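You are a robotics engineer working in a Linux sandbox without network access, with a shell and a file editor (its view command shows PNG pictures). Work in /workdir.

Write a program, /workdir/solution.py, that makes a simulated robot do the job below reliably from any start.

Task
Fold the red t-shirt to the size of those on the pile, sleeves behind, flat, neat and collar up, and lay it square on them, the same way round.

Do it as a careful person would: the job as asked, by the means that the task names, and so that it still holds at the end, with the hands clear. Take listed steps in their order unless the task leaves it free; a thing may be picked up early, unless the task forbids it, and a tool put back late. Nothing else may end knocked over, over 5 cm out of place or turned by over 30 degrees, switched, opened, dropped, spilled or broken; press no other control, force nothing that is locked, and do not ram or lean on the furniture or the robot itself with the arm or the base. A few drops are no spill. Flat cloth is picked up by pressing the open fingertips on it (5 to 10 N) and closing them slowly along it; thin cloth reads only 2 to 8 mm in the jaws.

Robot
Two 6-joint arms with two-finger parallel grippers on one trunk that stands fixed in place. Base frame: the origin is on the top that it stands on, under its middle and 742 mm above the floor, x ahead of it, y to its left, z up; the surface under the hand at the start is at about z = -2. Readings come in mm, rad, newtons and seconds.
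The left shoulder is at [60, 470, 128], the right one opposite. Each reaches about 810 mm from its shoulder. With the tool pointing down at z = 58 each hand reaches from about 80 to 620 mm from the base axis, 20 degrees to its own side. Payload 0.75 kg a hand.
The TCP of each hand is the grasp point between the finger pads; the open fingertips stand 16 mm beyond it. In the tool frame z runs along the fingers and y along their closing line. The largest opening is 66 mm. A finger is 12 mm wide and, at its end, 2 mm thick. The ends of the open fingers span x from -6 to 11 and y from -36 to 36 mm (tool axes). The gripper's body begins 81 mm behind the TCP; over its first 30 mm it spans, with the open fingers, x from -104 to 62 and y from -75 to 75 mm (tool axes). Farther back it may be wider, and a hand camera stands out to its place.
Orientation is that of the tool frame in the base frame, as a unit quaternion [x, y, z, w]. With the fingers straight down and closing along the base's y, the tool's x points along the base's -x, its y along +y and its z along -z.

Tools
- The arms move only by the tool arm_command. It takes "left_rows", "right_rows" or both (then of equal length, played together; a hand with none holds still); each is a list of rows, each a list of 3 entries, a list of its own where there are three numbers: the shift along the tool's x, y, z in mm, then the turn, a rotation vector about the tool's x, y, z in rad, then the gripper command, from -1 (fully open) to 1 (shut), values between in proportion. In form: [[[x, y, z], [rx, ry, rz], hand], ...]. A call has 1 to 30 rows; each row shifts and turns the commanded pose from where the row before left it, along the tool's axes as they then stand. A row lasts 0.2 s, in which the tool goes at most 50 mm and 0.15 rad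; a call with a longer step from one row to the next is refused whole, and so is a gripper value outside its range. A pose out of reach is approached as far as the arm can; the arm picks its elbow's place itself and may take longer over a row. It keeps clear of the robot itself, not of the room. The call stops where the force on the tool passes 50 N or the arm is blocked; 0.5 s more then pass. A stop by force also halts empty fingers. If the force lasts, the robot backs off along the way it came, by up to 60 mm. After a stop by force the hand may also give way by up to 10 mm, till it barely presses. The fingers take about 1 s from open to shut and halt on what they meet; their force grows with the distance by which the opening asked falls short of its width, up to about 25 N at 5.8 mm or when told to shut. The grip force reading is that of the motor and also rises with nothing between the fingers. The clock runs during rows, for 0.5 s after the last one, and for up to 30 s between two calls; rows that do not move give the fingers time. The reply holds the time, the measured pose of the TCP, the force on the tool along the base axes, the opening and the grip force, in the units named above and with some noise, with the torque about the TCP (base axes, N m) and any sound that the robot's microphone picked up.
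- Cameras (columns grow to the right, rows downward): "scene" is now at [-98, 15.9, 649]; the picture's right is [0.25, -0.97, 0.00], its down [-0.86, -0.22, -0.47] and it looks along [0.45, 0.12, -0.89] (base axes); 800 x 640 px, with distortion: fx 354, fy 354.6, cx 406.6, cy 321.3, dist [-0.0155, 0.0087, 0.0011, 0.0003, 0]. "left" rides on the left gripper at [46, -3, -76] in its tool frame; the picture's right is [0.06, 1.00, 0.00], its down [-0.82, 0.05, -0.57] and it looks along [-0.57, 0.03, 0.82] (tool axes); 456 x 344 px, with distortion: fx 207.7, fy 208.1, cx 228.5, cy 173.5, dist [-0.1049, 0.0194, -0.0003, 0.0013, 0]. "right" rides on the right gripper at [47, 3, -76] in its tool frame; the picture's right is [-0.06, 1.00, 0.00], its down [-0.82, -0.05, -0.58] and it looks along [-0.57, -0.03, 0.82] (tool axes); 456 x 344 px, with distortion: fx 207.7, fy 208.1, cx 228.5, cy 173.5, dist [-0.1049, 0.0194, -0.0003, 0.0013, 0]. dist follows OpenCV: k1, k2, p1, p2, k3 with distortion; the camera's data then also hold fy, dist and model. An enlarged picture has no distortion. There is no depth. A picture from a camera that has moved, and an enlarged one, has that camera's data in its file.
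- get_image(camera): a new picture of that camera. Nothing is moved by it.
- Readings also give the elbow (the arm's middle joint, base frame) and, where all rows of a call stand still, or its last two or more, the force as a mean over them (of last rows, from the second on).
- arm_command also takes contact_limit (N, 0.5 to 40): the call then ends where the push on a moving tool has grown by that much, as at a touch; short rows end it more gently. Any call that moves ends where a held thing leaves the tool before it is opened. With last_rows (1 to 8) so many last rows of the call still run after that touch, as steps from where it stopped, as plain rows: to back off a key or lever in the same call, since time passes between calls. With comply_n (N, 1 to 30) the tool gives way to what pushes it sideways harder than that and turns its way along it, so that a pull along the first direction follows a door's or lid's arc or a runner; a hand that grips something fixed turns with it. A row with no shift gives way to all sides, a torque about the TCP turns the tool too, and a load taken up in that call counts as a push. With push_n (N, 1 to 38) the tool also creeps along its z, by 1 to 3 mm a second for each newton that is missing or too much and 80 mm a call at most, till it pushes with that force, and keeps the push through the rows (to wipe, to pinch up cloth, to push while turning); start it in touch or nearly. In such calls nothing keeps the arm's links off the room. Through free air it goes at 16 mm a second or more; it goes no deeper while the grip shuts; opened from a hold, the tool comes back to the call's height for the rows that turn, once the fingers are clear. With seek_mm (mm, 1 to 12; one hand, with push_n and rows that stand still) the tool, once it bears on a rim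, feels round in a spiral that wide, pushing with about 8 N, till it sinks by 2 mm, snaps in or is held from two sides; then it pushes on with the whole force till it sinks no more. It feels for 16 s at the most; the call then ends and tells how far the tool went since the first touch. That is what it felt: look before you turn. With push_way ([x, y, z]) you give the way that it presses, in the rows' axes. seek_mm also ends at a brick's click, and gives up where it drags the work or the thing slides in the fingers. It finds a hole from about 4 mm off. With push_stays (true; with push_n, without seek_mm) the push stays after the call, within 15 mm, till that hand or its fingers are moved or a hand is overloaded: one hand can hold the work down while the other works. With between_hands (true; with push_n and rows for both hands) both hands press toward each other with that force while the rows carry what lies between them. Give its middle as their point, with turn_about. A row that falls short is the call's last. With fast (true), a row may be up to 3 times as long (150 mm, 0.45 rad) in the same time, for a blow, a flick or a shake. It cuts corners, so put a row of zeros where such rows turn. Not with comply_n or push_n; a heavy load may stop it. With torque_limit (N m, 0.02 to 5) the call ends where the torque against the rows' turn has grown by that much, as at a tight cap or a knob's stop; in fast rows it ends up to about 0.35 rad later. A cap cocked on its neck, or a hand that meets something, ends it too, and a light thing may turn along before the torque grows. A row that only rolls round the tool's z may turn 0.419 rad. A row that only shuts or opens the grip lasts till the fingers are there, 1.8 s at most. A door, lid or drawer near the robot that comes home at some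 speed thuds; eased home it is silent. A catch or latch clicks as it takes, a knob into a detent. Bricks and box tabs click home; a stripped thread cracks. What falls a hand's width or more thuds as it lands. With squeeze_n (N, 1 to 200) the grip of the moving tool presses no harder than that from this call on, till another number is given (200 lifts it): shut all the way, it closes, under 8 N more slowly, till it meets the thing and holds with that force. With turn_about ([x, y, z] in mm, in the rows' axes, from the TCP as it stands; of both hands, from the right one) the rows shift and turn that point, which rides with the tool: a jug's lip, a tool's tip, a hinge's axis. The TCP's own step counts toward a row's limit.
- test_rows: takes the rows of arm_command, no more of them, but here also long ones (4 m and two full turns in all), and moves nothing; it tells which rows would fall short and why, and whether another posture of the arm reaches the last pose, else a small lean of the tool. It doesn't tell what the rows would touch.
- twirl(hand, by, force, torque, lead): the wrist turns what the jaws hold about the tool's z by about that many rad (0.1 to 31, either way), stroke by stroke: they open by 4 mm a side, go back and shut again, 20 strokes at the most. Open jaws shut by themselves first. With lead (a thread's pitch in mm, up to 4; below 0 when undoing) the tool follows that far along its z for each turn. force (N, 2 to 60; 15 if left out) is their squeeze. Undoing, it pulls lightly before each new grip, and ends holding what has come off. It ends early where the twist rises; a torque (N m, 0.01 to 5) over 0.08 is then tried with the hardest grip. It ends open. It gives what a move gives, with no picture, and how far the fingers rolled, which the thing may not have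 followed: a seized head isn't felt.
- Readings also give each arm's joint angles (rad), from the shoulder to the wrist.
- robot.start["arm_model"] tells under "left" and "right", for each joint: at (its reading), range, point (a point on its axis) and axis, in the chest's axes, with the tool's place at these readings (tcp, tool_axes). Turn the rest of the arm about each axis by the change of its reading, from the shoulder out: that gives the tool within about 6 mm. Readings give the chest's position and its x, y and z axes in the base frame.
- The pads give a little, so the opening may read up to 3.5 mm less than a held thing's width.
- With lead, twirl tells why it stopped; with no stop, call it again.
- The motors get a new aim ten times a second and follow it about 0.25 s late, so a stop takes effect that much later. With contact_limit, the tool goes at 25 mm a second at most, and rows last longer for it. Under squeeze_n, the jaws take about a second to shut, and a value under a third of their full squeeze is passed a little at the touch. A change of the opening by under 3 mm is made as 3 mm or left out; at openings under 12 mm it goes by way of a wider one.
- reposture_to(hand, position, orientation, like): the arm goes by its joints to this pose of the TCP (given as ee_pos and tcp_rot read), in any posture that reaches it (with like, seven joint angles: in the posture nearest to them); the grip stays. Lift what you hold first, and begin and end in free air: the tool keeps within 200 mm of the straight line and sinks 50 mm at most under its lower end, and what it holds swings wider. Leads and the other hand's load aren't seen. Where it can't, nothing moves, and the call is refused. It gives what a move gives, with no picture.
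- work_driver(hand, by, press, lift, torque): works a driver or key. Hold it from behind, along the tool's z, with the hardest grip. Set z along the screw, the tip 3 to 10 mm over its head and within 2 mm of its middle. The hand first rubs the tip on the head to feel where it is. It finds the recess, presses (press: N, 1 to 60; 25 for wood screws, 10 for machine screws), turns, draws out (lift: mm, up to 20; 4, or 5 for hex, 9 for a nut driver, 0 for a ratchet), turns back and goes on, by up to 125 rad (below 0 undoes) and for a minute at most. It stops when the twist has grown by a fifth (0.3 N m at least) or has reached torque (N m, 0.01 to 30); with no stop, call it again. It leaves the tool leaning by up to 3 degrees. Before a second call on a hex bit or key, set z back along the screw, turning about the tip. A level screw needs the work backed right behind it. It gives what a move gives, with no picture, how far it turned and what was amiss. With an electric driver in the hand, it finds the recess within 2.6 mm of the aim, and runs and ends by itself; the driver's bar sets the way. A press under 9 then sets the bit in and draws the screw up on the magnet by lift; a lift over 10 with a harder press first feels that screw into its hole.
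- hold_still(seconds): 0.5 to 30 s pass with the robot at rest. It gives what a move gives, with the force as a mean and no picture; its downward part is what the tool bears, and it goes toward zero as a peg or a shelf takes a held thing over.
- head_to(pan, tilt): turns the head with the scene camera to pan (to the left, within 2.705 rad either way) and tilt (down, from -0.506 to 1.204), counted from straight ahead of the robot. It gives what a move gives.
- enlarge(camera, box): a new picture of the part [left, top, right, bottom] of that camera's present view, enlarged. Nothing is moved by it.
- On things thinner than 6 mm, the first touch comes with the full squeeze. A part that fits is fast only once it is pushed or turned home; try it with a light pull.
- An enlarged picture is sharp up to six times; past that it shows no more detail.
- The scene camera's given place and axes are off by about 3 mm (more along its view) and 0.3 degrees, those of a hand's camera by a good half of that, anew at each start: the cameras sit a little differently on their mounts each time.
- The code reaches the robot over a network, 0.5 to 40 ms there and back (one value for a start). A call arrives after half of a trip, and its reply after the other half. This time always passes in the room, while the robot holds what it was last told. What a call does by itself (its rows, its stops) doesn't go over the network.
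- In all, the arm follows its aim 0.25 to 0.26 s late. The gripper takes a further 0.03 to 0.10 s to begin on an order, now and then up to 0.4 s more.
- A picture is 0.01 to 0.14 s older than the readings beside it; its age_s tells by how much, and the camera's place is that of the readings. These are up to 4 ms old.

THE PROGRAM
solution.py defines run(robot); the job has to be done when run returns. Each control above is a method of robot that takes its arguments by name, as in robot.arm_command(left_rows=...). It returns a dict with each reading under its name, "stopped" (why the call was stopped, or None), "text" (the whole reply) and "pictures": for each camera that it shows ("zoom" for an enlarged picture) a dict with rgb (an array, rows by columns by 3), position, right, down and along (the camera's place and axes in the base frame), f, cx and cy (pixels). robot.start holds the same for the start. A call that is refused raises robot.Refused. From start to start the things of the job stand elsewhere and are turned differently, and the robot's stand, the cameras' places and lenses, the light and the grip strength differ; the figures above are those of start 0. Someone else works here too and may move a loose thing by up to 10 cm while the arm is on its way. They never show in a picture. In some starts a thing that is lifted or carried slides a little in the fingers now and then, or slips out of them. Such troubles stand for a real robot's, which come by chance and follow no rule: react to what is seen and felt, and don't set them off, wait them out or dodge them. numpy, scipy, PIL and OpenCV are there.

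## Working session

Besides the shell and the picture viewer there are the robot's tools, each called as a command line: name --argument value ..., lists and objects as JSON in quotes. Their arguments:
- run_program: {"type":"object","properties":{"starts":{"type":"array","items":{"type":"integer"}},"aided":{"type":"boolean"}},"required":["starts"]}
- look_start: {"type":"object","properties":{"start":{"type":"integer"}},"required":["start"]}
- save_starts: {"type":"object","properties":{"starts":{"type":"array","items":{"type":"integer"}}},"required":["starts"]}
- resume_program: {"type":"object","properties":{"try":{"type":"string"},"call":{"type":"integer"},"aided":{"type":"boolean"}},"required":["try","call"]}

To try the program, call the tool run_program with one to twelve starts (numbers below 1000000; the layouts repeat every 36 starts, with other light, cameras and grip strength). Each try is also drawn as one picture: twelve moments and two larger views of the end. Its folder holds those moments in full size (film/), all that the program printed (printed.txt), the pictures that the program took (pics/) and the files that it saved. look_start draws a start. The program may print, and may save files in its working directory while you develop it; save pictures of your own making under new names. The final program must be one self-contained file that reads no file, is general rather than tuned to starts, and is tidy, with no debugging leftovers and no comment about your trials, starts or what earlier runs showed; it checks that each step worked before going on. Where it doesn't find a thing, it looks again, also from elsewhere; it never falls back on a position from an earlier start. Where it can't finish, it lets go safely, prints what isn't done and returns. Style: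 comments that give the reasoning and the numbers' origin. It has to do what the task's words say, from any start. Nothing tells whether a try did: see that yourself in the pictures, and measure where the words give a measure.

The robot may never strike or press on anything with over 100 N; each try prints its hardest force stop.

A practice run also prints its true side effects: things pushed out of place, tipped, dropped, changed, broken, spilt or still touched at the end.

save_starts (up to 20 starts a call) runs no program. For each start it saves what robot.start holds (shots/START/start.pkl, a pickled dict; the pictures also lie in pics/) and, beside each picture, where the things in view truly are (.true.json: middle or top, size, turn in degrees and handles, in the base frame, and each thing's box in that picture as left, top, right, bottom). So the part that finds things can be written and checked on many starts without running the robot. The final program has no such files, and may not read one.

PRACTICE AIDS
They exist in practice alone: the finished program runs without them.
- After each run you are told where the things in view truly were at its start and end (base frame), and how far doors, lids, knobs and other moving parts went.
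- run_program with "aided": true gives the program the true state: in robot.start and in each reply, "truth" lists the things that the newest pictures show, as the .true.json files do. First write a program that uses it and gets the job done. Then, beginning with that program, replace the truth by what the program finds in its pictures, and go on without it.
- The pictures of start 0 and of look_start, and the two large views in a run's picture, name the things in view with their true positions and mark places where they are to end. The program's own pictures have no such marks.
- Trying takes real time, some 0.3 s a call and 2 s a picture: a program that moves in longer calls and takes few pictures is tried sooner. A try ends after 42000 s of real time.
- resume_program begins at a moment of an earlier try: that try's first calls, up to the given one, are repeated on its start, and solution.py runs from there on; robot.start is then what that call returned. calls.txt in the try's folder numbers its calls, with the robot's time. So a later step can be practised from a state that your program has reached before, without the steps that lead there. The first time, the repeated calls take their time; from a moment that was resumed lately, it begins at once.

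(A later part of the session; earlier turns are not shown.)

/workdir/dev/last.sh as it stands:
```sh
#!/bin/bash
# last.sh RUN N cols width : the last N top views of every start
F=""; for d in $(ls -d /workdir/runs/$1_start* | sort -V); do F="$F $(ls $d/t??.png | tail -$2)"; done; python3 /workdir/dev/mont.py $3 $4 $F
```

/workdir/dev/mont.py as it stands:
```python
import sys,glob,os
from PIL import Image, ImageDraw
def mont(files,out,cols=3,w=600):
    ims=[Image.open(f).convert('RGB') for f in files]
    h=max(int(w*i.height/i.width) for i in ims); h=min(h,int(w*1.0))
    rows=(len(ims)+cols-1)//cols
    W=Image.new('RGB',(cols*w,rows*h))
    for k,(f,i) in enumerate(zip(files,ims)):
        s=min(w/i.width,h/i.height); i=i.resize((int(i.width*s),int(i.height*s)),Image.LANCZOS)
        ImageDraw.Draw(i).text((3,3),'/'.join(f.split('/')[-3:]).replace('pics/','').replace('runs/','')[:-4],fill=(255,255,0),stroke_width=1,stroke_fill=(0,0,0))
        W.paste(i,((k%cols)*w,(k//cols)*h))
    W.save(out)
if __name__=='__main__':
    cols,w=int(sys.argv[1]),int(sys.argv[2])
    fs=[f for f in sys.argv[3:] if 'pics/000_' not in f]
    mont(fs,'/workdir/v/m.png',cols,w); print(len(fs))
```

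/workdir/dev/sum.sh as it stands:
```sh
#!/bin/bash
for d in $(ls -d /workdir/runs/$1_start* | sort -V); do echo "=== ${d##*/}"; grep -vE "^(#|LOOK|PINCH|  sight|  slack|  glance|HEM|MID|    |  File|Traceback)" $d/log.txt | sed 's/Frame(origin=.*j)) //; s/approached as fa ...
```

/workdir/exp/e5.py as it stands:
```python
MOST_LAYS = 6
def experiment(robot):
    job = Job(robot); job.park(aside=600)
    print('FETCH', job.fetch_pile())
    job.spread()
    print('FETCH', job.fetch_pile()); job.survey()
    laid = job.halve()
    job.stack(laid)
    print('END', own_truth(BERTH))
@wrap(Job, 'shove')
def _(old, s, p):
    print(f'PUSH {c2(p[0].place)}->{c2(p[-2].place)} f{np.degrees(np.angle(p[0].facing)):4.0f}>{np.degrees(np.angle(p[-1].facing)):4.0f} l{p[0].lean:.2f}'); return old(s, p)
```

run_program --starts '[0,1,2,3,4,6,8,9,17,18,24,31]' --aided true

```text
start 0: the program ran to its end; ended at 165 s after 139 calls; force stops 0; side effects: yd pile was pushed out of place; yd pile was pushed out of place; picture: runs/034_start0/film.png
truly, at the start (base frame, mm): red t-shirt middle [378.0, 158.0, 24.0], its own corners (two of the hem, then the upper outer ends) [[377.0, 177.0, -1.0], [336.0, 125.0, -1.0], [310.0, 92.0, 3.0], [423.0, 246.0, -1.0]], the middle of its top edge [270.0, 118.0, -1.0], 24% lying open; folded green t-shirt middle [299.0, -169.0, 28.0]; folded blue t-shirt middle [304.0, -161.0, 8.0]; blue washing tub middle [559.0, 587.0, 33.0], turned -7.0 degrees
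truly, at the end (base frame, mm): red t-shirt middle [273.0, -257.0, 54.0], its own corners (two of the hem, then the upper outer ends) [[348.0, -277.0, 46.0], [350.0, -294.0, 46.0], [316.0, -256.0, 38.0], [274.0, -287.0, 54.0]], the middle of its top edge [376.0, -287.0, 51.0], 25% lying open; blue washing tub middle [559.0, 587.0, 33.0], turned -7.0 degrees; folded green t-shirt middle [290.0, -242.0, 26.0]; folded blue t-shirt middle [298.0, -241.0, 7.0]

start 1: the program ran to its end; ended at 24 s after 17 calls; force stops 0; side effects: yd pile was pushed out of place; yd pile was pushed out of place; picture: runs/034_start1/film.png
truly, at the start (base frame, mm): red t-shirt middle [306.0, 163.0, 20.0], its own corners (two of the hem, then the upper outer ends) [[304.0, 181.0, -5.0], [267.0, 126.0, -5.0], [244.0, 90.0, -1.0], [343.0, 254.0, -5.0]], the middle of its top edge [203.0, 112.0, -5.0], 24% lying open; folded green t-shirt middle [168.0, -260.0, 24.0]; folded blue t-shirt middle [176.0, -256.0, 4.0]
truly, at the end (base frame, mm): red t-shirt middle [306.0, 163.0, 20.0], its own corners (two of the hem, then the upper outer ends) [[304.0, 181.0, -5.0], [267.0, 126.0, -5.0], [244.0, 90.0, -1.0], [343.0, 254.0, -5.0]], the middle of its top edge [203.0, 112.0, -5.0], 24% lying open; folded green t-shirt middle [259.0, -265.0, 24.0]; folded blue t-shirt middle [266.0, -261.0, 4.0]; blue washing tub middle [537.0, 610.0, 29.0], turned -9.0 degrees

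start 2: the program ran to its end; ended at 187 s after 153 calls; force stops 0; side effects: yd pile was pushed out of place; yd pile was pushed out of place; picture: runs/034_start2/film.png
truly, at the start (base frame, mm): red t-shirt middle [217.0, 54.0, 24.0], its own corners (two of the hem, then the upper outer ends) [[228.0, 69.0, 0.0], [164.0, 54.0, 0.0], [123.0, 44.0, 4.0], [307.0, 94.0, 0.0]], the middle of its top edge [107.0, 88.0, 0.0], 23% lying open; blue washing tub middle [531.0, 521.0, 34.0], turned -17.0 degrees; folded green t-shirt middle [182.0, -225.0, 28.0]; folded blue t-shirt middle [190.0, -222.0, 9.0]
truly, at the end (base frame, mm): red t-shirt middle [254.0, -234.0, 55.0], its own corners (two of the hem, then the upper outer ends) [[333.0, -254.0, 47.0], [332.0, -234.0, 42.0], [316.0, -255.0, 39.0], [291.0, -193.0, 49.0]], the middle of its top edge [363.0, -281.0, 47.0], 28% lying open; blue washing tub middle [531.0, 521.0, 34.0], turned -17.0 degrees; folded green t-shirt middle [257.0, -247.0, 27.0]; folded blue t-shirt middle [264.0, -244.0, 8.0]

start 3: the program ran to its end; ended at 167 s after 134 calls; force stops 0; side effects: yd pile was pushed out of place; yd pile was pushed out of place; picture: runs/034_start3/film.png
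truly, at the start (base frame, mm): red t-shirt middle [376.0, 121.0, 22.0], its own corners (two of the hem, then the upper outer ends) [[387.0, 136.0, -3.0], [322.0, 121.0, -3.0], [281.0, 110.0, 1.0], [465.0, 162.0, -3.0]], the middle of its top edge [266.0, 154.0, -3.0], 24% lying open; folded green t-shirt middle [232.0, -246.0, 26.0]; folded blue t-shirt middle [238.0, -240.0, 6.0]
truly, at the end (base frame, mm): red t-shirt middle [257.0, -239.0, 47.0], its own corners (two of the hem, then the upper outer ends) [[353.0, -262.0, 39.0], [317.0, -236.0, 37.0], [257.0, -232.0, 36.0], [314.0, -251.0, 56.0]], the middle of its top edge [362.0, -271.0, 41.0], 28% lying open; folded green t-shirt middle [287.0, -248.0, 24.0]; folded blue t-shirt middle [295.0, -244.0, 5.0]; blue washing tub middle [632.0, 557.0, 31.0], turned -11.0 degrees

start 4: the program ran to its end; ended at 179 s after 140 calls; force stops 0; side effects: yd pile was pushed out of place; yd pile was pushed out of place; picture: runs/034_start4/film.png
truly, at the start (base frame, mm): red t-shirt middle [405.0, 105.0, 18.0], its own corners (two of the hem, then the upper outer ends) [[409.0, 123.0, -7.0], [357.0, 82.0, -6.0], [324.0, 55.0, -2.0], [468.0, 181.0, -7.0]], the middle of its top edge [291.0, 88.0, -6.0], 24% lying open; folded green t-shirt middle [328.0, -272.0, 22.0]; folded blue t-shirt middle [334.0, -267.0, 2.0]
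truly, at the end (base frame, mm): red t-shirt middle [250.0, -245.0, 48.0], its own corners (two of the hem, then the upper outer ends) [[339.0, -263.0, 35.0], [325.0, -295.0, 35.0], [270.0, -240.0, 32.0], [269.0, -230.0, 45.0]], the middle of its top edge [356.0, -273.0, 37.0], 27% lying open; folded green t-shirt middle [265.0, -254.0, 21.0]; folded blue t-shirt middle [272.0, -251.0, 2.0]; blue washing tub middle [630.0, 526.0, 27.0], turned -10.0 degrees

start 6: the program ran to its end; ended at 198 s after 154 calls; force stops 0; side effects: yd pile was pushed out of place; yd pile was pushed out of place; picture: runs/034_start6/film.png
truly, at the start (base frame, mm): red t-shirt middle [276.0, 62.0, 22.0], its own corners (two of the hem, then the upper outer ends) [[279.0, 81.0, -2.0], [229.0, 37.0, -2.0], [198.0, 8.0, 2.0], [336.0, 141.0, -3.0]], the middle of its top edge [163.0, 40.0, -2.0], 24% lying open; folded green t-shirt middle [182.0, -222.0, 26.0]; folded blue t-shirt middle [184.0, -214.0, 6.0]; blue washing tub middle [595.0, 509.0, 32.0], turned -12.0 degrees
truly, at the end (base frame, mm): red t-shirt middle [242.0, -245.0, 53.0], its own corners (two of the hem, then the upper outer ends) [[400.0, -230.0, 34.0], [297.0, -303.0, 39.0], [212.0, -234.0, 37.0], [239.0, -271.0, 50.0]], the middle of its top edge [330.0, -289.0, 65.0], 26% lying open; folded green t-shirt middle [271.0, -247.0, 25.0]; folded blue t-shirt middle [279.0, -244.0, 6.0]; blue washing tub middle [595.0, 509.0, 32.0], turned -12.0 degrees

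start 8: the program ran to its end; ended at 151 s after 120 calls; force stops 0; side effects: yd pile was pushed out of place; yd pile was pushed out of place; picture: runs/034_start8/film.png
truly, at the start (base frame, mm): red t-shirt middle [311.0, 8.0, 20.0], its own corners (two of the hem, then the upper outer ends) [[321.0, 24.0, -4.0], [258.0, 3.0, -4.0], [218.0, -12.0, 0.0], [397.0, 57.0, -4.0]], the middle of its top edge [198.0, 31.0, -4.0], 24% lying open; folded green t-shirt middle [306.0, -364.0, 24.0]; folded blue t-shirt middle [309.0, -356.0, 5.0]
truly, at the end (base frame, mm): red t-shirt middle [259.0, -214.0, 43.0], its own corners (two of the hem, then the upper outer ends) [[174.0, -169.0, -4.0], [284.0, -110.0, 18.0], [304.0, -259.0, 35.0], [303.0, -238.0, 52.0]], the middle of its top edge [377.0, -277.0, 47.0], 36% lying open; folded green t-shirt middle [285.0, -237.0, 23.0]; blue washing tub middle [558.0, 510.0, 30.0], turned -11.0 degrees; folded blue t-shirt middle [292.0, -236.0, 4.0]

start 9: the program ran to its end; ended at 200 s after 152 calls; force stops 0; side effects: yd pile was pushed out of place; yd pile was pushed out of place; picture: runs/034_start9/film.png
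truly, at the start (base frame, mm): red t-shirt middle [322.0, 54.0, 20.0], its own corners (two of the hem, then the upper outer ends) [[330.0, 71.0, -5.0], [270.0, 42.0, -5.0], [232.0, 24.0, -1.0], [402.0, 113.0, -5.0]], the middle of its top edge [208.0, 64.0, -5.0], 24% lying open; folded green t-shirt middle [385.0, -195.0, 24.0]; folded blue t-shirt middle [388.0, -187.0, 4.0]; blue washing tub middle [521.0, 553.0, 29.0], turned -10.0 degrees
truly, at the end (base frame, mm): red t-shirt middle [264.0, -235.0, 48.0], its own corners (two of the hem, then the upper outer ends) [[340.0, -244.0, 52.0], [327.0, -287.0, 38.0], [285.0, -253.0, 34.0], [279.0, -248.0, 58.0]], the middle of its top edge [378.0, -261.0, 36.0], 29% lying open; blue washing tub middle [521.0, 553.0, 29.0], turned -10.0 degrees; folded green t-shirt middle [286.0, -241.0, 23.0]; folded blue t-shirt middle [293.0, -239.0, 3.0]

start 17: the program ran to its end; ended at 184 s after 147 calls; force stops 0; side effects: yd pile was pushed out of place; yd pile was pushed out of place; picture: runs/034_start17/film.png
truly, at the start (base frame, mm): red t-shirt middle [357.0, 84.0, 24.0], its own corners (two of the hem, then the upper outer ends) [[354.0, 103.0, -1.0], [320.0, 46.0, -1.0], [298.0, 9.0, 3.0], [390.0, 178.0, -1.0]], the middle of its top edge [256.0, 29.0, -1.0], 24% lying open; folded green t-shirt middle [344.0, -420.0, 28.0]; folded blue t-shirt middle [351.0, -414.0, 8.0]
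truly, at the end (base frame, mm): red t-shirt middle [263.0, -235.0, 54.0], its own corners (two of the hem, then the upper outer ends) [[360.0, -252.0, 47.0], [330.0, -282.0, 40.0], [291.0, -252.0, 37.0], [300.0, -266.0, 63.0]], the middle of its top edge [360.0, -271.0, 53.0], 26% lying open; blue washing tub middle [569.0, 512.0, 33.0], turned -6.0 degrees; folded green t-shirt middle [283.0, -226.0, 26.0]; folded blue t-shirt middle [290.0, -225.0, 7.0]

start 18: the program ran to its end; ended at 188 s after 144 calls; force stops 0; side effects: yd pile was pushed out of place; yd pile was pushed out of place; picture: runs/034_start18/film.png
truly, at the start (base frame, mm): red t-shirt middle [209.0, 167.0, 19.0], its own corners (two of the hem, then the upper outer ends) [[218.0, 184.0, -6.0], [157.0, 157.0, -6.0], [118.0, 140.0, -2.0], [290.0, 223.0, -6.0]], the middle of its top edge [95.0, 180.0, -5.0], 23% lying open; blue washing tub middle [428.0, 585.0, 28.0], turned -7.0 degrees; folded green t-shirt middle [96.0, -234.0, 23.0]; folded blue t-shirt middle [104.0, -231.0, 3.0]
truly, at the end (base frame, mm): red t-shirt middle [212.0, -234.0, 44.0], its own corners (two of the hem, then the upper outer ends) [[187.0, -182.0, 28.0], [239.0, -208.0, 35.0], [235.0, -232.0, 33.0], [250.0, -288.0, 45.0]], the middle of its top edge [345.0, -283.0, 35.0], 29% lying open; blue washing tub middle [428.0, 585.0, 28.0], turned -7.0 degrees; folded green t-shirt middle [263.0, -250.0, 22.0]; folded blue t-shirt middle [270.0, -247.0, 3.0]

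start 24: the program ran to its end; ended at 171 s after 140 calls; force stops 0; side effects: yd pile was pushed out of place; yd pile was pushed out of place; picture: runs/034_start24/film.png
truly, at the start (base frame, mm): red t-shirt middle [449.0, 64.0, 24.0], its own corners (two of the hem, then the upper outer ends) [[455.0, 82.0, 0.0], [399.0, 45.0, 0.0], [365.0, 21.0, 4.0], [519.0, 134.0, 0.0]], the middle of its top edge [335.0, 57.0, 0.0], 24% lying open; folded green t-shirt middle [392.0, -374.0, 29.0]; folded blue t-shirt middle [400.0, -372.0, 9.0]
truly, at the end (base frame, mm): red t-shirt middle [244.0, -224.0, 49.0], its own corners (two of the hem, then the upper outer ends) [[146.0, -180.0, 0.0], [262.0, -146.0, 42.0], [246.0, -234.0, 39.0], [318.0, -269.0, 46.0]], the middle of its top edge [288.0, -293.0, 78.0], 27% lying open; folded green t-shirt middle [281.0, -247.0, 28.0]; folded blue t-shirt middle [288.0, -244.0, 8.0]

start 31: the program ran to its end; ended at 197 s after 159 calls; force stops 0; side effects: yd pile was pushed out of place; yd pile was pushed out of place; picture: runs/034_start31/film.png
truly, at the start (base frame, mm): red t-shirt middle [393.0, -136.0, 20.0], its own corners (two of the hem, then the upper outer ends) [[398.0, -118.0, -4.0], [344.0, -158.0, -4.0], [311.0, -184.0, 0.0], [459.0, -63.0, -4.0]], the middle of its top edge [279.0, -149.0, -4.0], 24% lying open; folded green t-shirt middle [344.0, -530.0, 24.0]; folded blue t-shirt middle [352.0, -527.0, 5.0]
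truly, at the end (base frame, mm): red t-shirt middle [236.0, -216.0, 45.0], its own corners (two of the hem, then the upper outer ends) [[148.0, -214.0, 5.0], [276.0, -186.0, 36.0], [276.0, -215.0, 36.0], [268.0, -271.0, 42.0]], the middle of its top edge [371.0, -277.0, 37.0], 31% lying open; folded green t-shirt middle [279.0, -240.0, 23.0]; folded blue t-shirt middle [287.0, -238.0, 4.0]
```

```bash
cd /workdir; bash dev/sum.sh 034 170 | grep -v "^PILE\|^PUSH\|^END\|FETCH True"; bash dev/last.sh 034 1 4 400
```

```text
=== 034_start0
FLAT False 1.01 len 369 free 249 (269,1) ['(3,142)0', '(-0,-146)11', '(325,-178)2', '(252,187)25', '(328,-47)6']
FLAT True 1.01 len 443 free 250 (263,3) ['(-219,149)9', '(-221,-149)11', '(117,-181)1', '(66,171)-1', '(196,-5)0']
FLAT True 1.01 len 443 free 249 (263,3) ['(-219,149)9', '(-221,-149)11', '(117,-181)1', '(66,171)-1', '(196,-5)0']
HALF (-15,8) 2 [225.] (55,4) ['(196,155)1', '(199,-166)1', '(133,-194)1', '(80,183)-1', '(207,-8)6']
TOP (286,-259) -29 234x180 [('green', [290.0, -242.0, 26.0]), ('blue ', [298.0, -241.0, 7.0])]
=== 034_start1
<run_path>.Failed: right hand out of reach, : row 23 (row 23: the arm would meet the robot's body; short by 44
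=== 034_start2
FLAT False 1.00 len 351 free 238 None ['(8,150)12', '(-1,-127)11', '(286,-242)25', '(330,204)17', '(213,-9)5']
FLAT True 1.00 len 448 free 257 (265,-4) ['(-216,148)15', '(-218,-141)7', '(93,-168)0', '(113,233)5', '(203,-8)3']
FLAT True 1.00 len 448 free 257 (265,-4) ['(-216,148)15', '(-218,-141)7', '(93,-168)0', '(113,233)5', '(203,-8)3']
HALF (-28,7) -2 [236.] (61,2) ['(200,139)0', '(177,-154)9', '(126,-165)3', '(110,222)0', '(223,-1)4']
TOP (257,-242) -34 273x184 [('green', [257.0, -247.0, 27.0]), ('blue ', [264.0, -244.0, 8.0])]
=== 034_start3
FLAT False 1.00 len 402 free 242 None ['(8,139)-2', '(-6,-156)6', '(303,-210)-3', '(243,171)3', '(345,-47)17']
FLAT True 1.01 len 436 free 253 (264,1) ['(-225,156)3', '(-230,-154)7', '(80,-175)-3', '(86,150)-3', '(193,-13)-2']
FLAT True 1.01 len 436 free 253 (264,1) ['(-225,156)3', '(-230,-154)7', '(80,-175)-3', '(86,150)-3', '(193,-13)-2']
HALF (-21,14) 3 [221.] (54,4) ['(135,141)6', '(194,-150)-2', '(124,-149)2', '(94,132)-2', '(203,-16)1']
TOP (263,-241) -18 241x192 [('green', [287.0, -248.0, 24.0]), ('blue ', [295.0, -244.0, 5.0])]
=== 034_start4
FLAT False 1.00 len 310 free 240 None ['(16,151)-2', '(-1,-157)-2', '(222,-153)21', '(257,185)13', '(224,-17)-6']
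FLAT True 1.01 len 435 free 256 (260,3) ['(-221,152)3', '(-220,-157)3', '(77,-204)-7', '(89,150)-4', '(202,-7)-6']
FLAT True 1.01 len 435 free 256 (260,3) ['(-220,152)3', '(-220,-157)3', '(77,-204)-7', '(89,150)-4', '(202,-7)-6']
HALF (-17,8) -0 [225.] (52,2) ['(209,147)-6', '(183,-151)-6', '(99,-201)-7', '(110,164)2', '(213,-9)-2']
TOP (265,-242) -25 206x191 [('green', [265.0, -254.0, 21.0]), ('blue ', [272.0, -251.0, 2.0])]
=== 034_start6
Starting over: the fingers did not get hold of the cloth
FLAT True 0.99 len 446 free 247 (266,1) ['(-225,149)-2', '(-225,-138)12', '(70,-167)-2', '(97,227)1', '(195,-7)5']
FLAT True 0.99 len 446 free 247 (266,1) ['(-225,149)-2', '(-225,-138)12', '(70,-167)-2', '(97,227)1', '(195,-7)5']
HALF (-12,-8) -2 [224.] (44,7) ['(218,128)-2', '(183,-151)-2', '(92,-177)-3', '(88,241)6', '(191,5)9']
TOP (266,-261) -33 223x182 [('green', [271.0, -247.0, 25.0]), ('blue ', [279.0, -244.0, 6.0])]
=== 034_start8
FLAT True 0.99 len 448 free 251 (264,1) ['(-218,139)6', '(-220,-138)7', '(73,-159)-4', '(88,210)-4', '(200,-5)2']
FLAT True 0.99 len 448 free 251 (264,1) ['(-218,139)6', '(-220,-138)7', '(73,-159)-4', '(88,210)-4', '(200,-5)2']
HALF (-18,4) 2 [243.] (72,9) ['(159,151)9', '(170,-150)6', '(108,-189)-4', '(99,203)-4', '(227,1)1']
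TOP (274,-217) -53 310x198 [('green', [285.0, -237.0, 23.0]), ('blue ', [292.0, -236.0, 4.0])]
=== 034_start9
FLAT False 1.01 len 304 free 211 None ['(18,150)-3', '(4,-156)-2', '(233,-157)23', '(217,168)11', '(248,-9)-3']
FLAT True 1.01 len 437 free 250 (262,4) ['(-216,150)4', '(-217,-154)5', '(89,-176)-5', '(97,160)-5', '(202,-1)-4']
FLAT True 1.01 len 438 free 250 (262,4) ['(-216,150)4', '(-217,-154)5', '(89,-176)-5', '(97,161)-5', '(202,-1)-4']
HALF (-23,2) 0 [232.] (61,5) ['(198,136)2', '(188,-156)-4', '(123,-173)-5', '(129,155)-4', '(221,-1)-4']
TOP (273,-237) -28 218x202 [('green', [286.0, -241.0, 23.0]), ('blue ', [293.0, -239.0, 3.0])]
=== 034_start17
FLAT False 1.00 len 314 free 180 None ['(16,151)3', '(10,-139)12', '(213,-237)6', '(271,190)27', '(199,-13)8']
FLAT True 1.01 len 437 free 254 (263,1) ['(-212,152)9', '(-214,-145)9', '(90,-216)1', '(105,230)2', '(205,-0)7']
FLAT True 1.01 len 437 free 254 (263,0) ['(-212,152)9', '(-214,-145)9', '(90,-216)1', '(105,230)2', '(205,-0)7']
HALF (-23,-5) 2 [221.] (61,7) ['(200,148)2', '(193,-156)2', '(130,-237)3', '(119,237)4', '(209,3)10']
TOP (263,-246) -33 223x189 [('green', [283.0, -226.0, 26.0]), ('blue ', [290.0, -225.0, 7.0])]
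=== 034_start18
FLAT False 1.00 len 315 free 244 None ['(15,148)-3', '(-1,-153)-3', '(238,-148)24', '(305,197)3', '(189,2)-5']
FLAT True 1.00 len 447 free 260 (268,4) ['(-221,158)2', '(-227,-149)3', '(91,-142)-6', '(80,167)-6', '(199,-4)-5']
FLAT True 1.00 len 447 free 260 (268,4) ['(-221,158)2', '(-227,-149)3', '(91,-142)-6', '(80,167)-6', '(199,-4)-5']
HALF (-13,9) 1 [230.] (54,11) ['(194,146)-5', '(184,-154)-5', '(121,-164)-1', '(105,151)-6', '(215,2)-5']
TOP (236,-241) -31 244x190 [('green', [263.0, -250.0, 22.0]), ('blue ', [270.0, -247.0, 3.0])]
=== 034_start24
FLAT False 1.01 len 337 free 229 None ['(15,156)0', '(14,-138)1', '(319,-199)26', '(237,179)2', '(268,-47)0']
FLAT True 1.00 len 440 free 260 (262,1) ['(-199,156)1', '(-206,-141)0', '(92,-149)0', '(120,150)0', '(211,-11)1']
FLAT True 1.00 len 440 free 260 (262,1) ['(-199,156)1', '(-206,-141)0', '(92,-149)0', '(120,150)0', '(211,-11)1']
HALF (-18,-7) 3 [237.] (63,-1) ['(174,169)6', '(181,-130)0', '(114,-160)0', '(154,149)6', '(228,-18)1']
TOP (247,-222) -50 286x173 [('green', [281.0, -247.0, 28.0]), ('blue ', [288.0, -244.0, 8.0])]
=== 034_start31
FETCH False
FLAT False 1.00 len 313 free 242 None ['(17,156)14', '(2,-141)0', '(276,-148)25', '(262,191)22', '(221,-11)-4']
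FLAT True 1.00 len 438 free 254 (266,-1) ['(-223,146)0', '(-225,-138)7', '(87,-146)-4', '(83,180)-4', '(197,6)-4']
FLAT True 1.00 len 438 free 254 (266,-1) ['(-223,146)0', '(-225,-138)7', '(87,-146)-4', '(83,180)-4', '(197,6)-4']
HALF (-8,-1) -0 [226.] (59,-1) ['(192,144)0', '(166,-129)-4', '(103,-176)-4', '(100,169)-4', '(207,-3)-2']
TOP (237,-226) -29 290x182 [('green', [279.0, -240.0, 23.0]), ('blue ', [287.0, -238.0, 4.0])]
12
```

View /workdir/v/m.png

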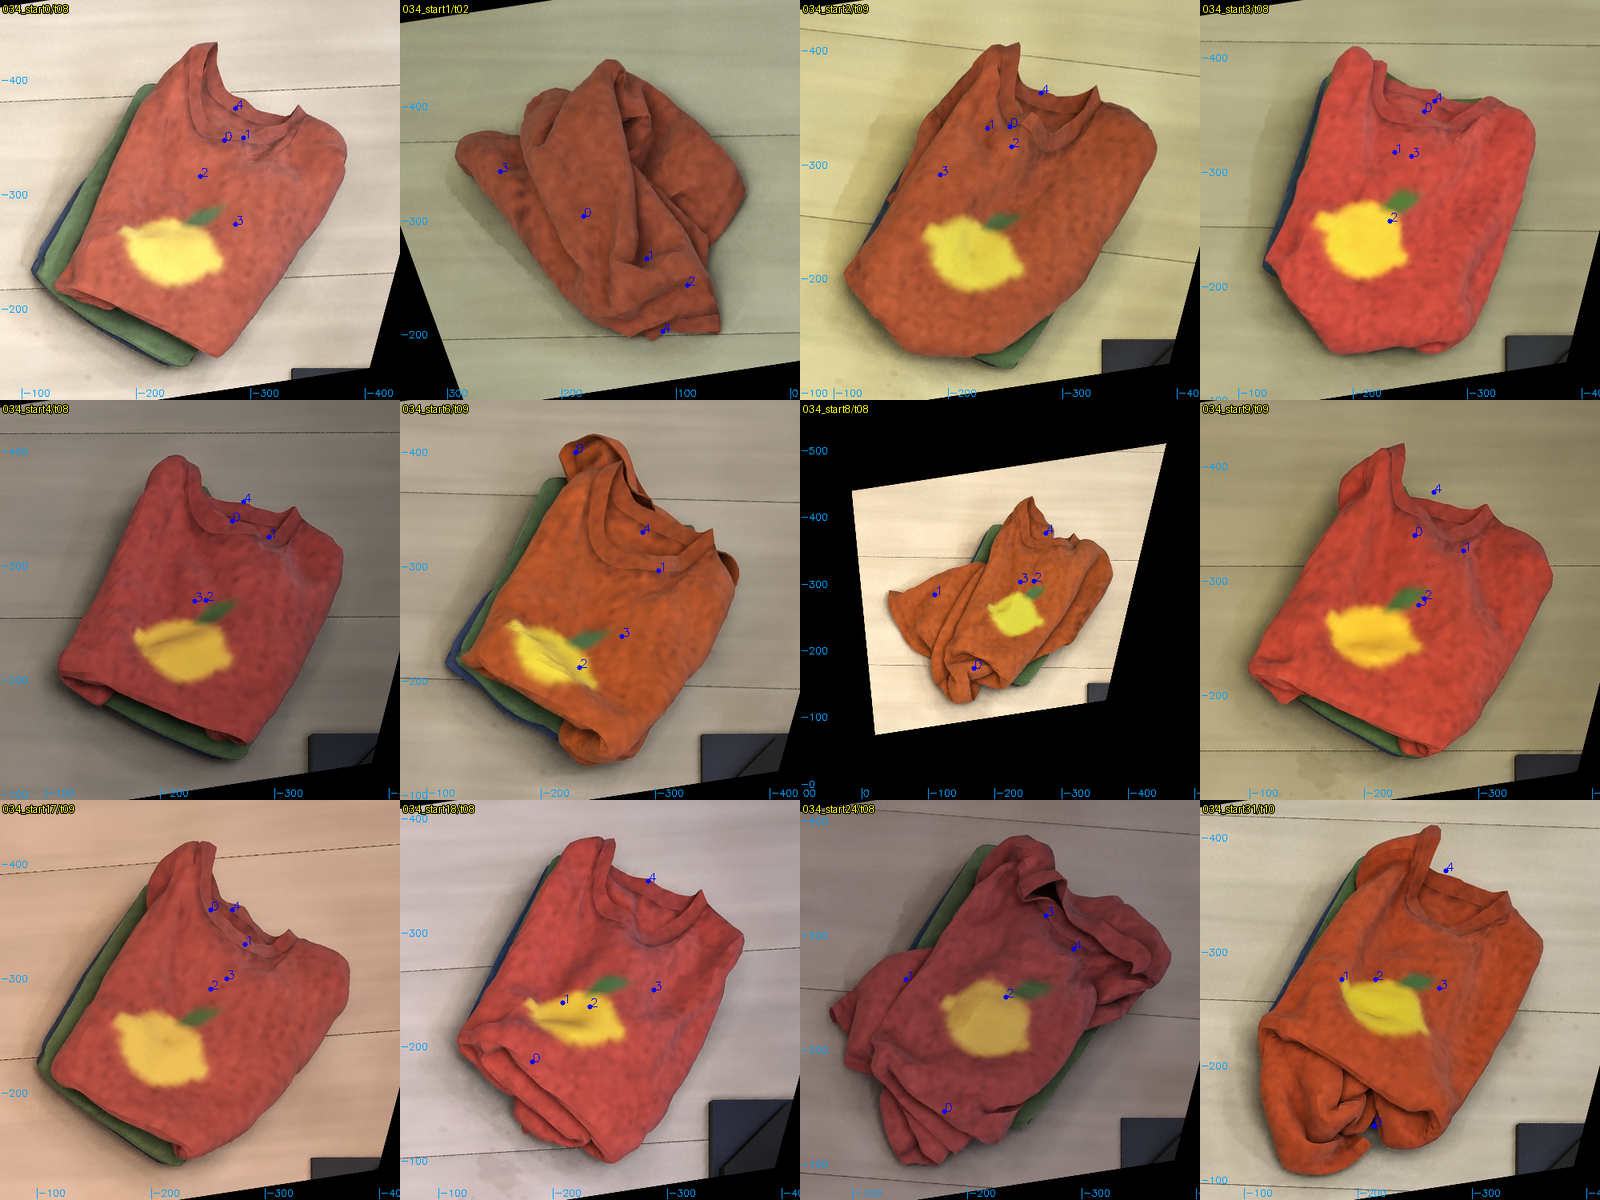

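```bash
cd /workdir
for s in 0 2 3 4 6 8 9 17 18 24 31; do echo "== $s"; grep "glance" runs/034_start$s/log.txt | sed -n '1p;2p;5p' | tr -d "'"; done; F=""; for s in 0 2 3 4 6 8 9 17 18 24 31; do F="$F $(ls runs/034_start$s/t??.png | tail -2 | head -1)"; done; python3 dev/mont.py 4 400 $F $(ls runs/034_start4/t??.png | tail -3 | head -1)
```

```text
== 0
  glance [(-103,107)381 o1.9, (82,107)383 o3.0] [(80,105)316, (76,107)151, (23,15)84, (25,142)241, (98,68)325]
  glance [(-99,-100)170 o1.9, (78,-103)183 o3.0] [(84,-117)116, (85,-18)67, (28,2)45, (17,-53)64, (103,-131)158]
  glance [(-102,74)45 o1.9, (78,72)63 o3.0] [(67,9)51, (77,-10)46, (28,8)38, (5,-38)55, (96,10)63]
== 2
  glance [(-103,110)380 o2.1, (81,110)385 o2.7] [(89,116)335, (61,118)138, (50,33)82, (40,166)266, (96,62)332]
  glance [(-103,-100)168 o2.1, (81,-101)186 o2.7] [(90,-94)127, (63,45)52, (59,21)41, (40,-30)61, (116,-109)155]
  glance [(-105,81)42 o2.1, (80,74)66 o2.7] [(74,31)50, (62,48)44, (58,22)40, (7,65)46, (111,23)60]
== 3
  glance [(-99,108)378 o2.6, (59,105)381 o3.3] [(57,83)315, (21,116)153, (-35,38)80, (30,114)243, (78,69)309]
  glance [(-97,-100)165 o2.6, (56,-103)178 o3.3] [(71,-103)109, (13,8)51, (-37,3)38, (41,-62)50, (81,-116)125]
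  glance [(-101,77)42 o2.6, (55,74)61 o3.3] [(63,9)44, (20,20)37, (-39,4)36, (22,6)56, (75,2)45]
== 4
  glance [(-97,110)380 o3.2, (76,107)382 o3.2] [(71,106)320, (64,93)159, (-0,44)88, (8,132)249, (90,79)332]
  glance [(-94,-97)166 o3.2, (79,-103)178 o3.2] [(86,-109)110, (80,-29)48, (2,7)38, (13,-61)56, (101,-119)148]
  glance [(-99,80)42 o3.2, (76,76)61 o3.2] [(71,23)43, (74,-19)38, (2,9)32, (-3,18)46, (94,19)60]
== 6
  glance [(-102,108)378 o2.9, (94,106)380 o2.9] [(110,129)382, (54,65)146, (-55,24)91, (-14,140)231, (66,60)312]
  glance [(-102,-103)165 o2.9, (92,-104)179 o2.7] [(112,-91)158, (49,-33)39, (-62,-17)38, (-17,-43)64, (72,-142)123]
  glance [(-105,76)40 o2.9, (93,74)61 o2.7] [(101,83)36, (45,-34)39, (-62,-14)36, (-21,-33)50, (66,-7)71]
== 8
  glance [(-112,106)379 o2.0, (85,105)384 o2.6] [(-157,37)183, (-49,124)88, (26,-12)91, (29,138)240, (104,55)326]
  glance [(-106,-99)164 o2.0, (85,-103)180 o2.6] [(-140,-28)-4, (-66,96)33, (28,-12)36, (33,-18)72, (108,-126)143]
  glance [(-111,79)41 o2.0, (81,74)61 o2.6] [(-131,31)-4, (-54,129)17, (23,-1)35, (14,19)51, (101,11)61]
== 9
  glance [(-101,109)380 o3.2, (73,107)380 o4.1] [(60,105)322, (56,88)157, (8,43)97, (18,134)248, (96,82)338]
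  glance [(-97,-98)168 o3.2, (72,-105)179 o4.1] [(60,-114)106, (65,-28)47, (12,-13)36, (11,-46)56, (101,-134)164]
  glance [(-100,78)42 o3.2, (73,75)61 o4.1] [(54,23)55, (64,-22)39, (12,-12)34, (3,-11)58, (99,27)56]
== 17
  glance [(-96,108)380 o4.1, (76,105)378 o3.8] [(94,98)339, (66,79)151, (10,13)91, (40,161)252, (93,58)332]
  glance [(-91,-96)167 o4.1, (74,-103)178 o3.8] [(101,-124)141, (78,-15)46, (25,-13)39, (45,-47)53, (100,-134)165]
  glance [(-96,78)43 o4.1, (72,74)62 o3.8] [(84,35)60, (73,-12)40, (24,-7)37, (37,-10)64, (93,15)70]
== 18
  glance [(-101,109)379 o3.3, (74,106)384 o2.6] [(-82,126)164, (-38,80)97, (-32,45)90, (11,146)234, (82,68)322]
  glance [(-101,-97)164 o3.3, (76,-103)178 o2.6] [(-81,10)39, (-42,24)43, (-34,4)35, (23,-49)41, (92,-127)137]
  glance [(-105,79)41 o3.3, (73,74)60 o2.6] [(-99,33)28, (-42,31)35, (-36,8)33, (3,-37)46, (86,8)49]
== 24
  glance [(-105,108)382 o2.0, (69,105)385 o2.6] [(-120,57)186, (-47,99)102, (-29,13)85, (66,111)271, (57,20)307]
  glance [(-106,-102)166 o2.0, (67,-104)182 o2.6] [(-130,-32)0, (-59,73)46, (-25,-5)40, (61,-37)86, (36,-139)118]
  glance [(-107,76)42 o2.0, (68,73)63 o2.6] [(-139,-13)0, (-59,81)41, (-25,-3)39, (55,5)46, (41,-28)87]
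== 31
  glance [(-97,109)378 o3.2, (68,107)377 o3.5] [(-128,121)178, (-23,91)107, (-20,44)80, (19,150)248, (78,79)320]
  glance [(-99,-102)167 o3.2, (72,-103)174 o3.5] [(-132,-47)-4, (-26,44)39, (-14,22)36, (25,-58)40, (93,-118)146]
  glance [(-100,77)41 o3.2, (71,76)57 o3.5] [(-128,-36)7, (-27,49)36, (-14,23)36, (6,-29)43, (93,15)54]
12
```

View /workdir/v/m.png

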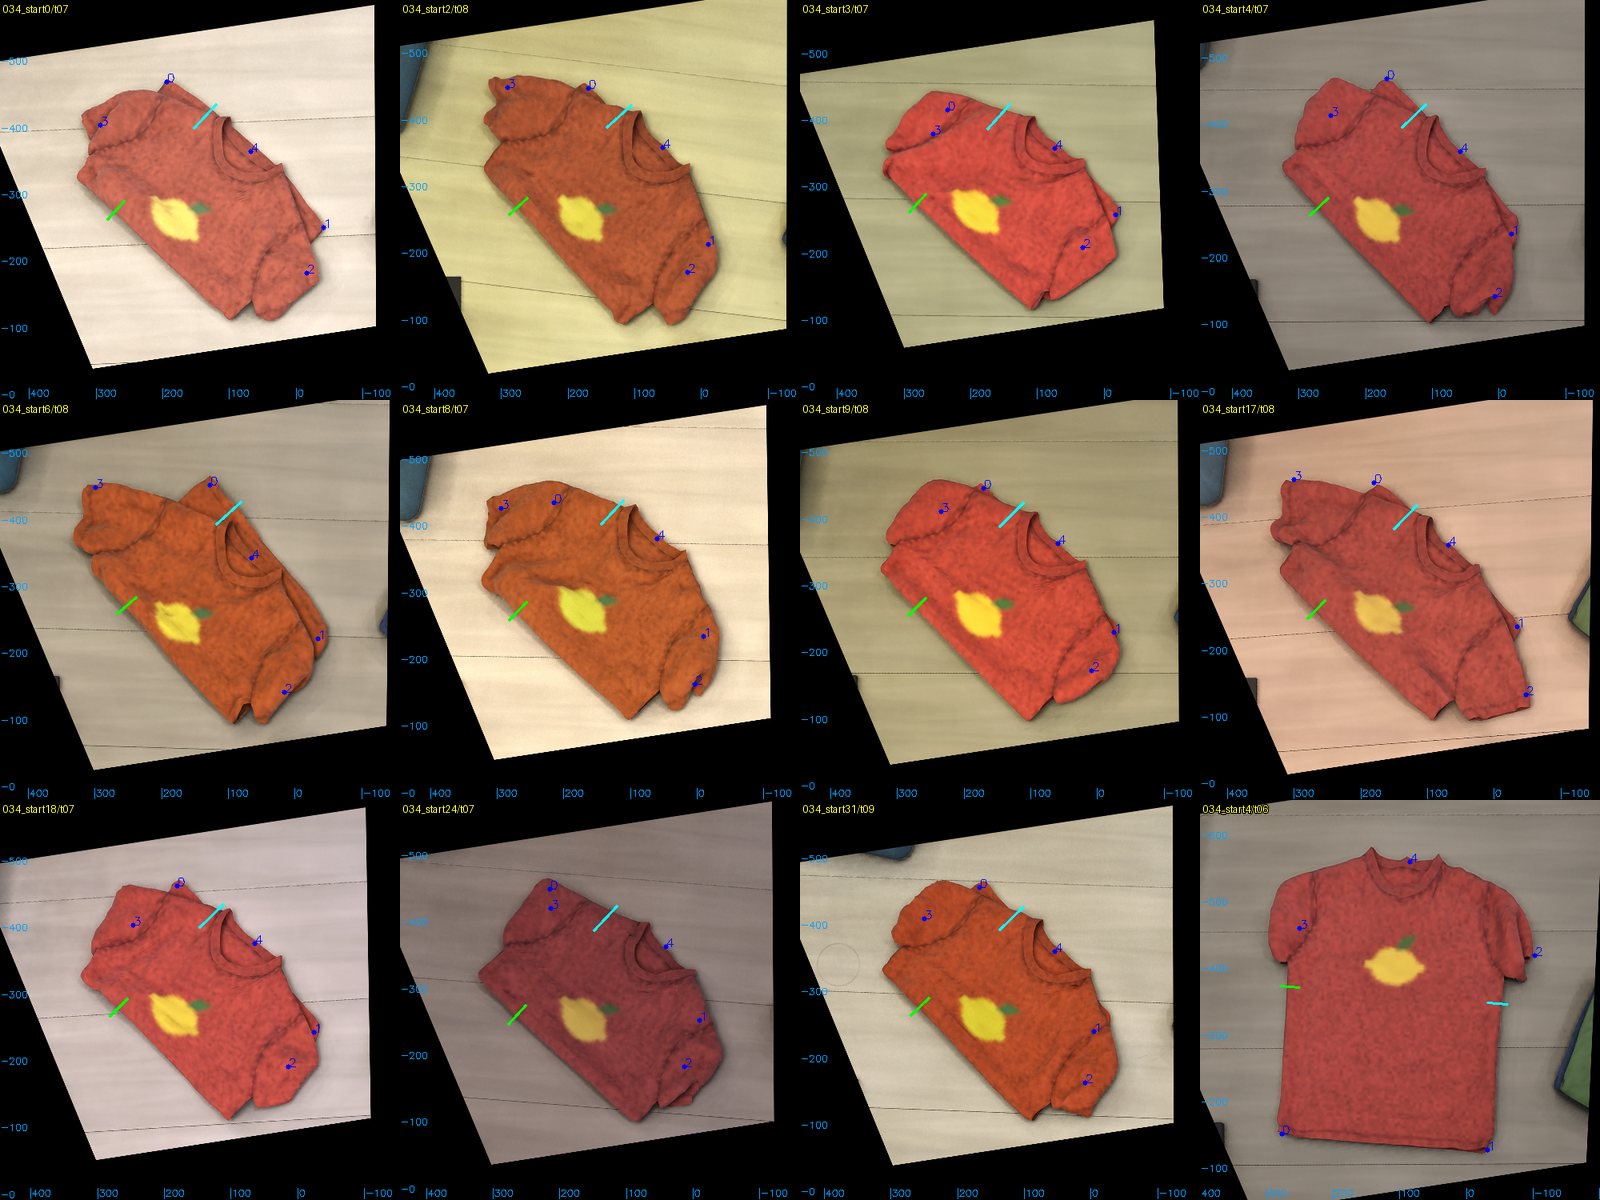

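```bash
cd /workdir && ls && wc -l src/*.py exp/*.py
```

```text
__pycache__
dev
exp
mk.sh
pics
runs
shots
solution.py
src
src_v1
start0
v
  246 src/a_base.py
  122 src/b_see.py
  233 src/c_arms.py
  511 src/d_job.py
   96 src/z_dev.py
    1 exp/e1.py
   23 exp/e2.py
   17 exp/e3.py
   12 exp/e4.py
   12 exp/e5.py
   12 exp/map.py
 1285 total
```

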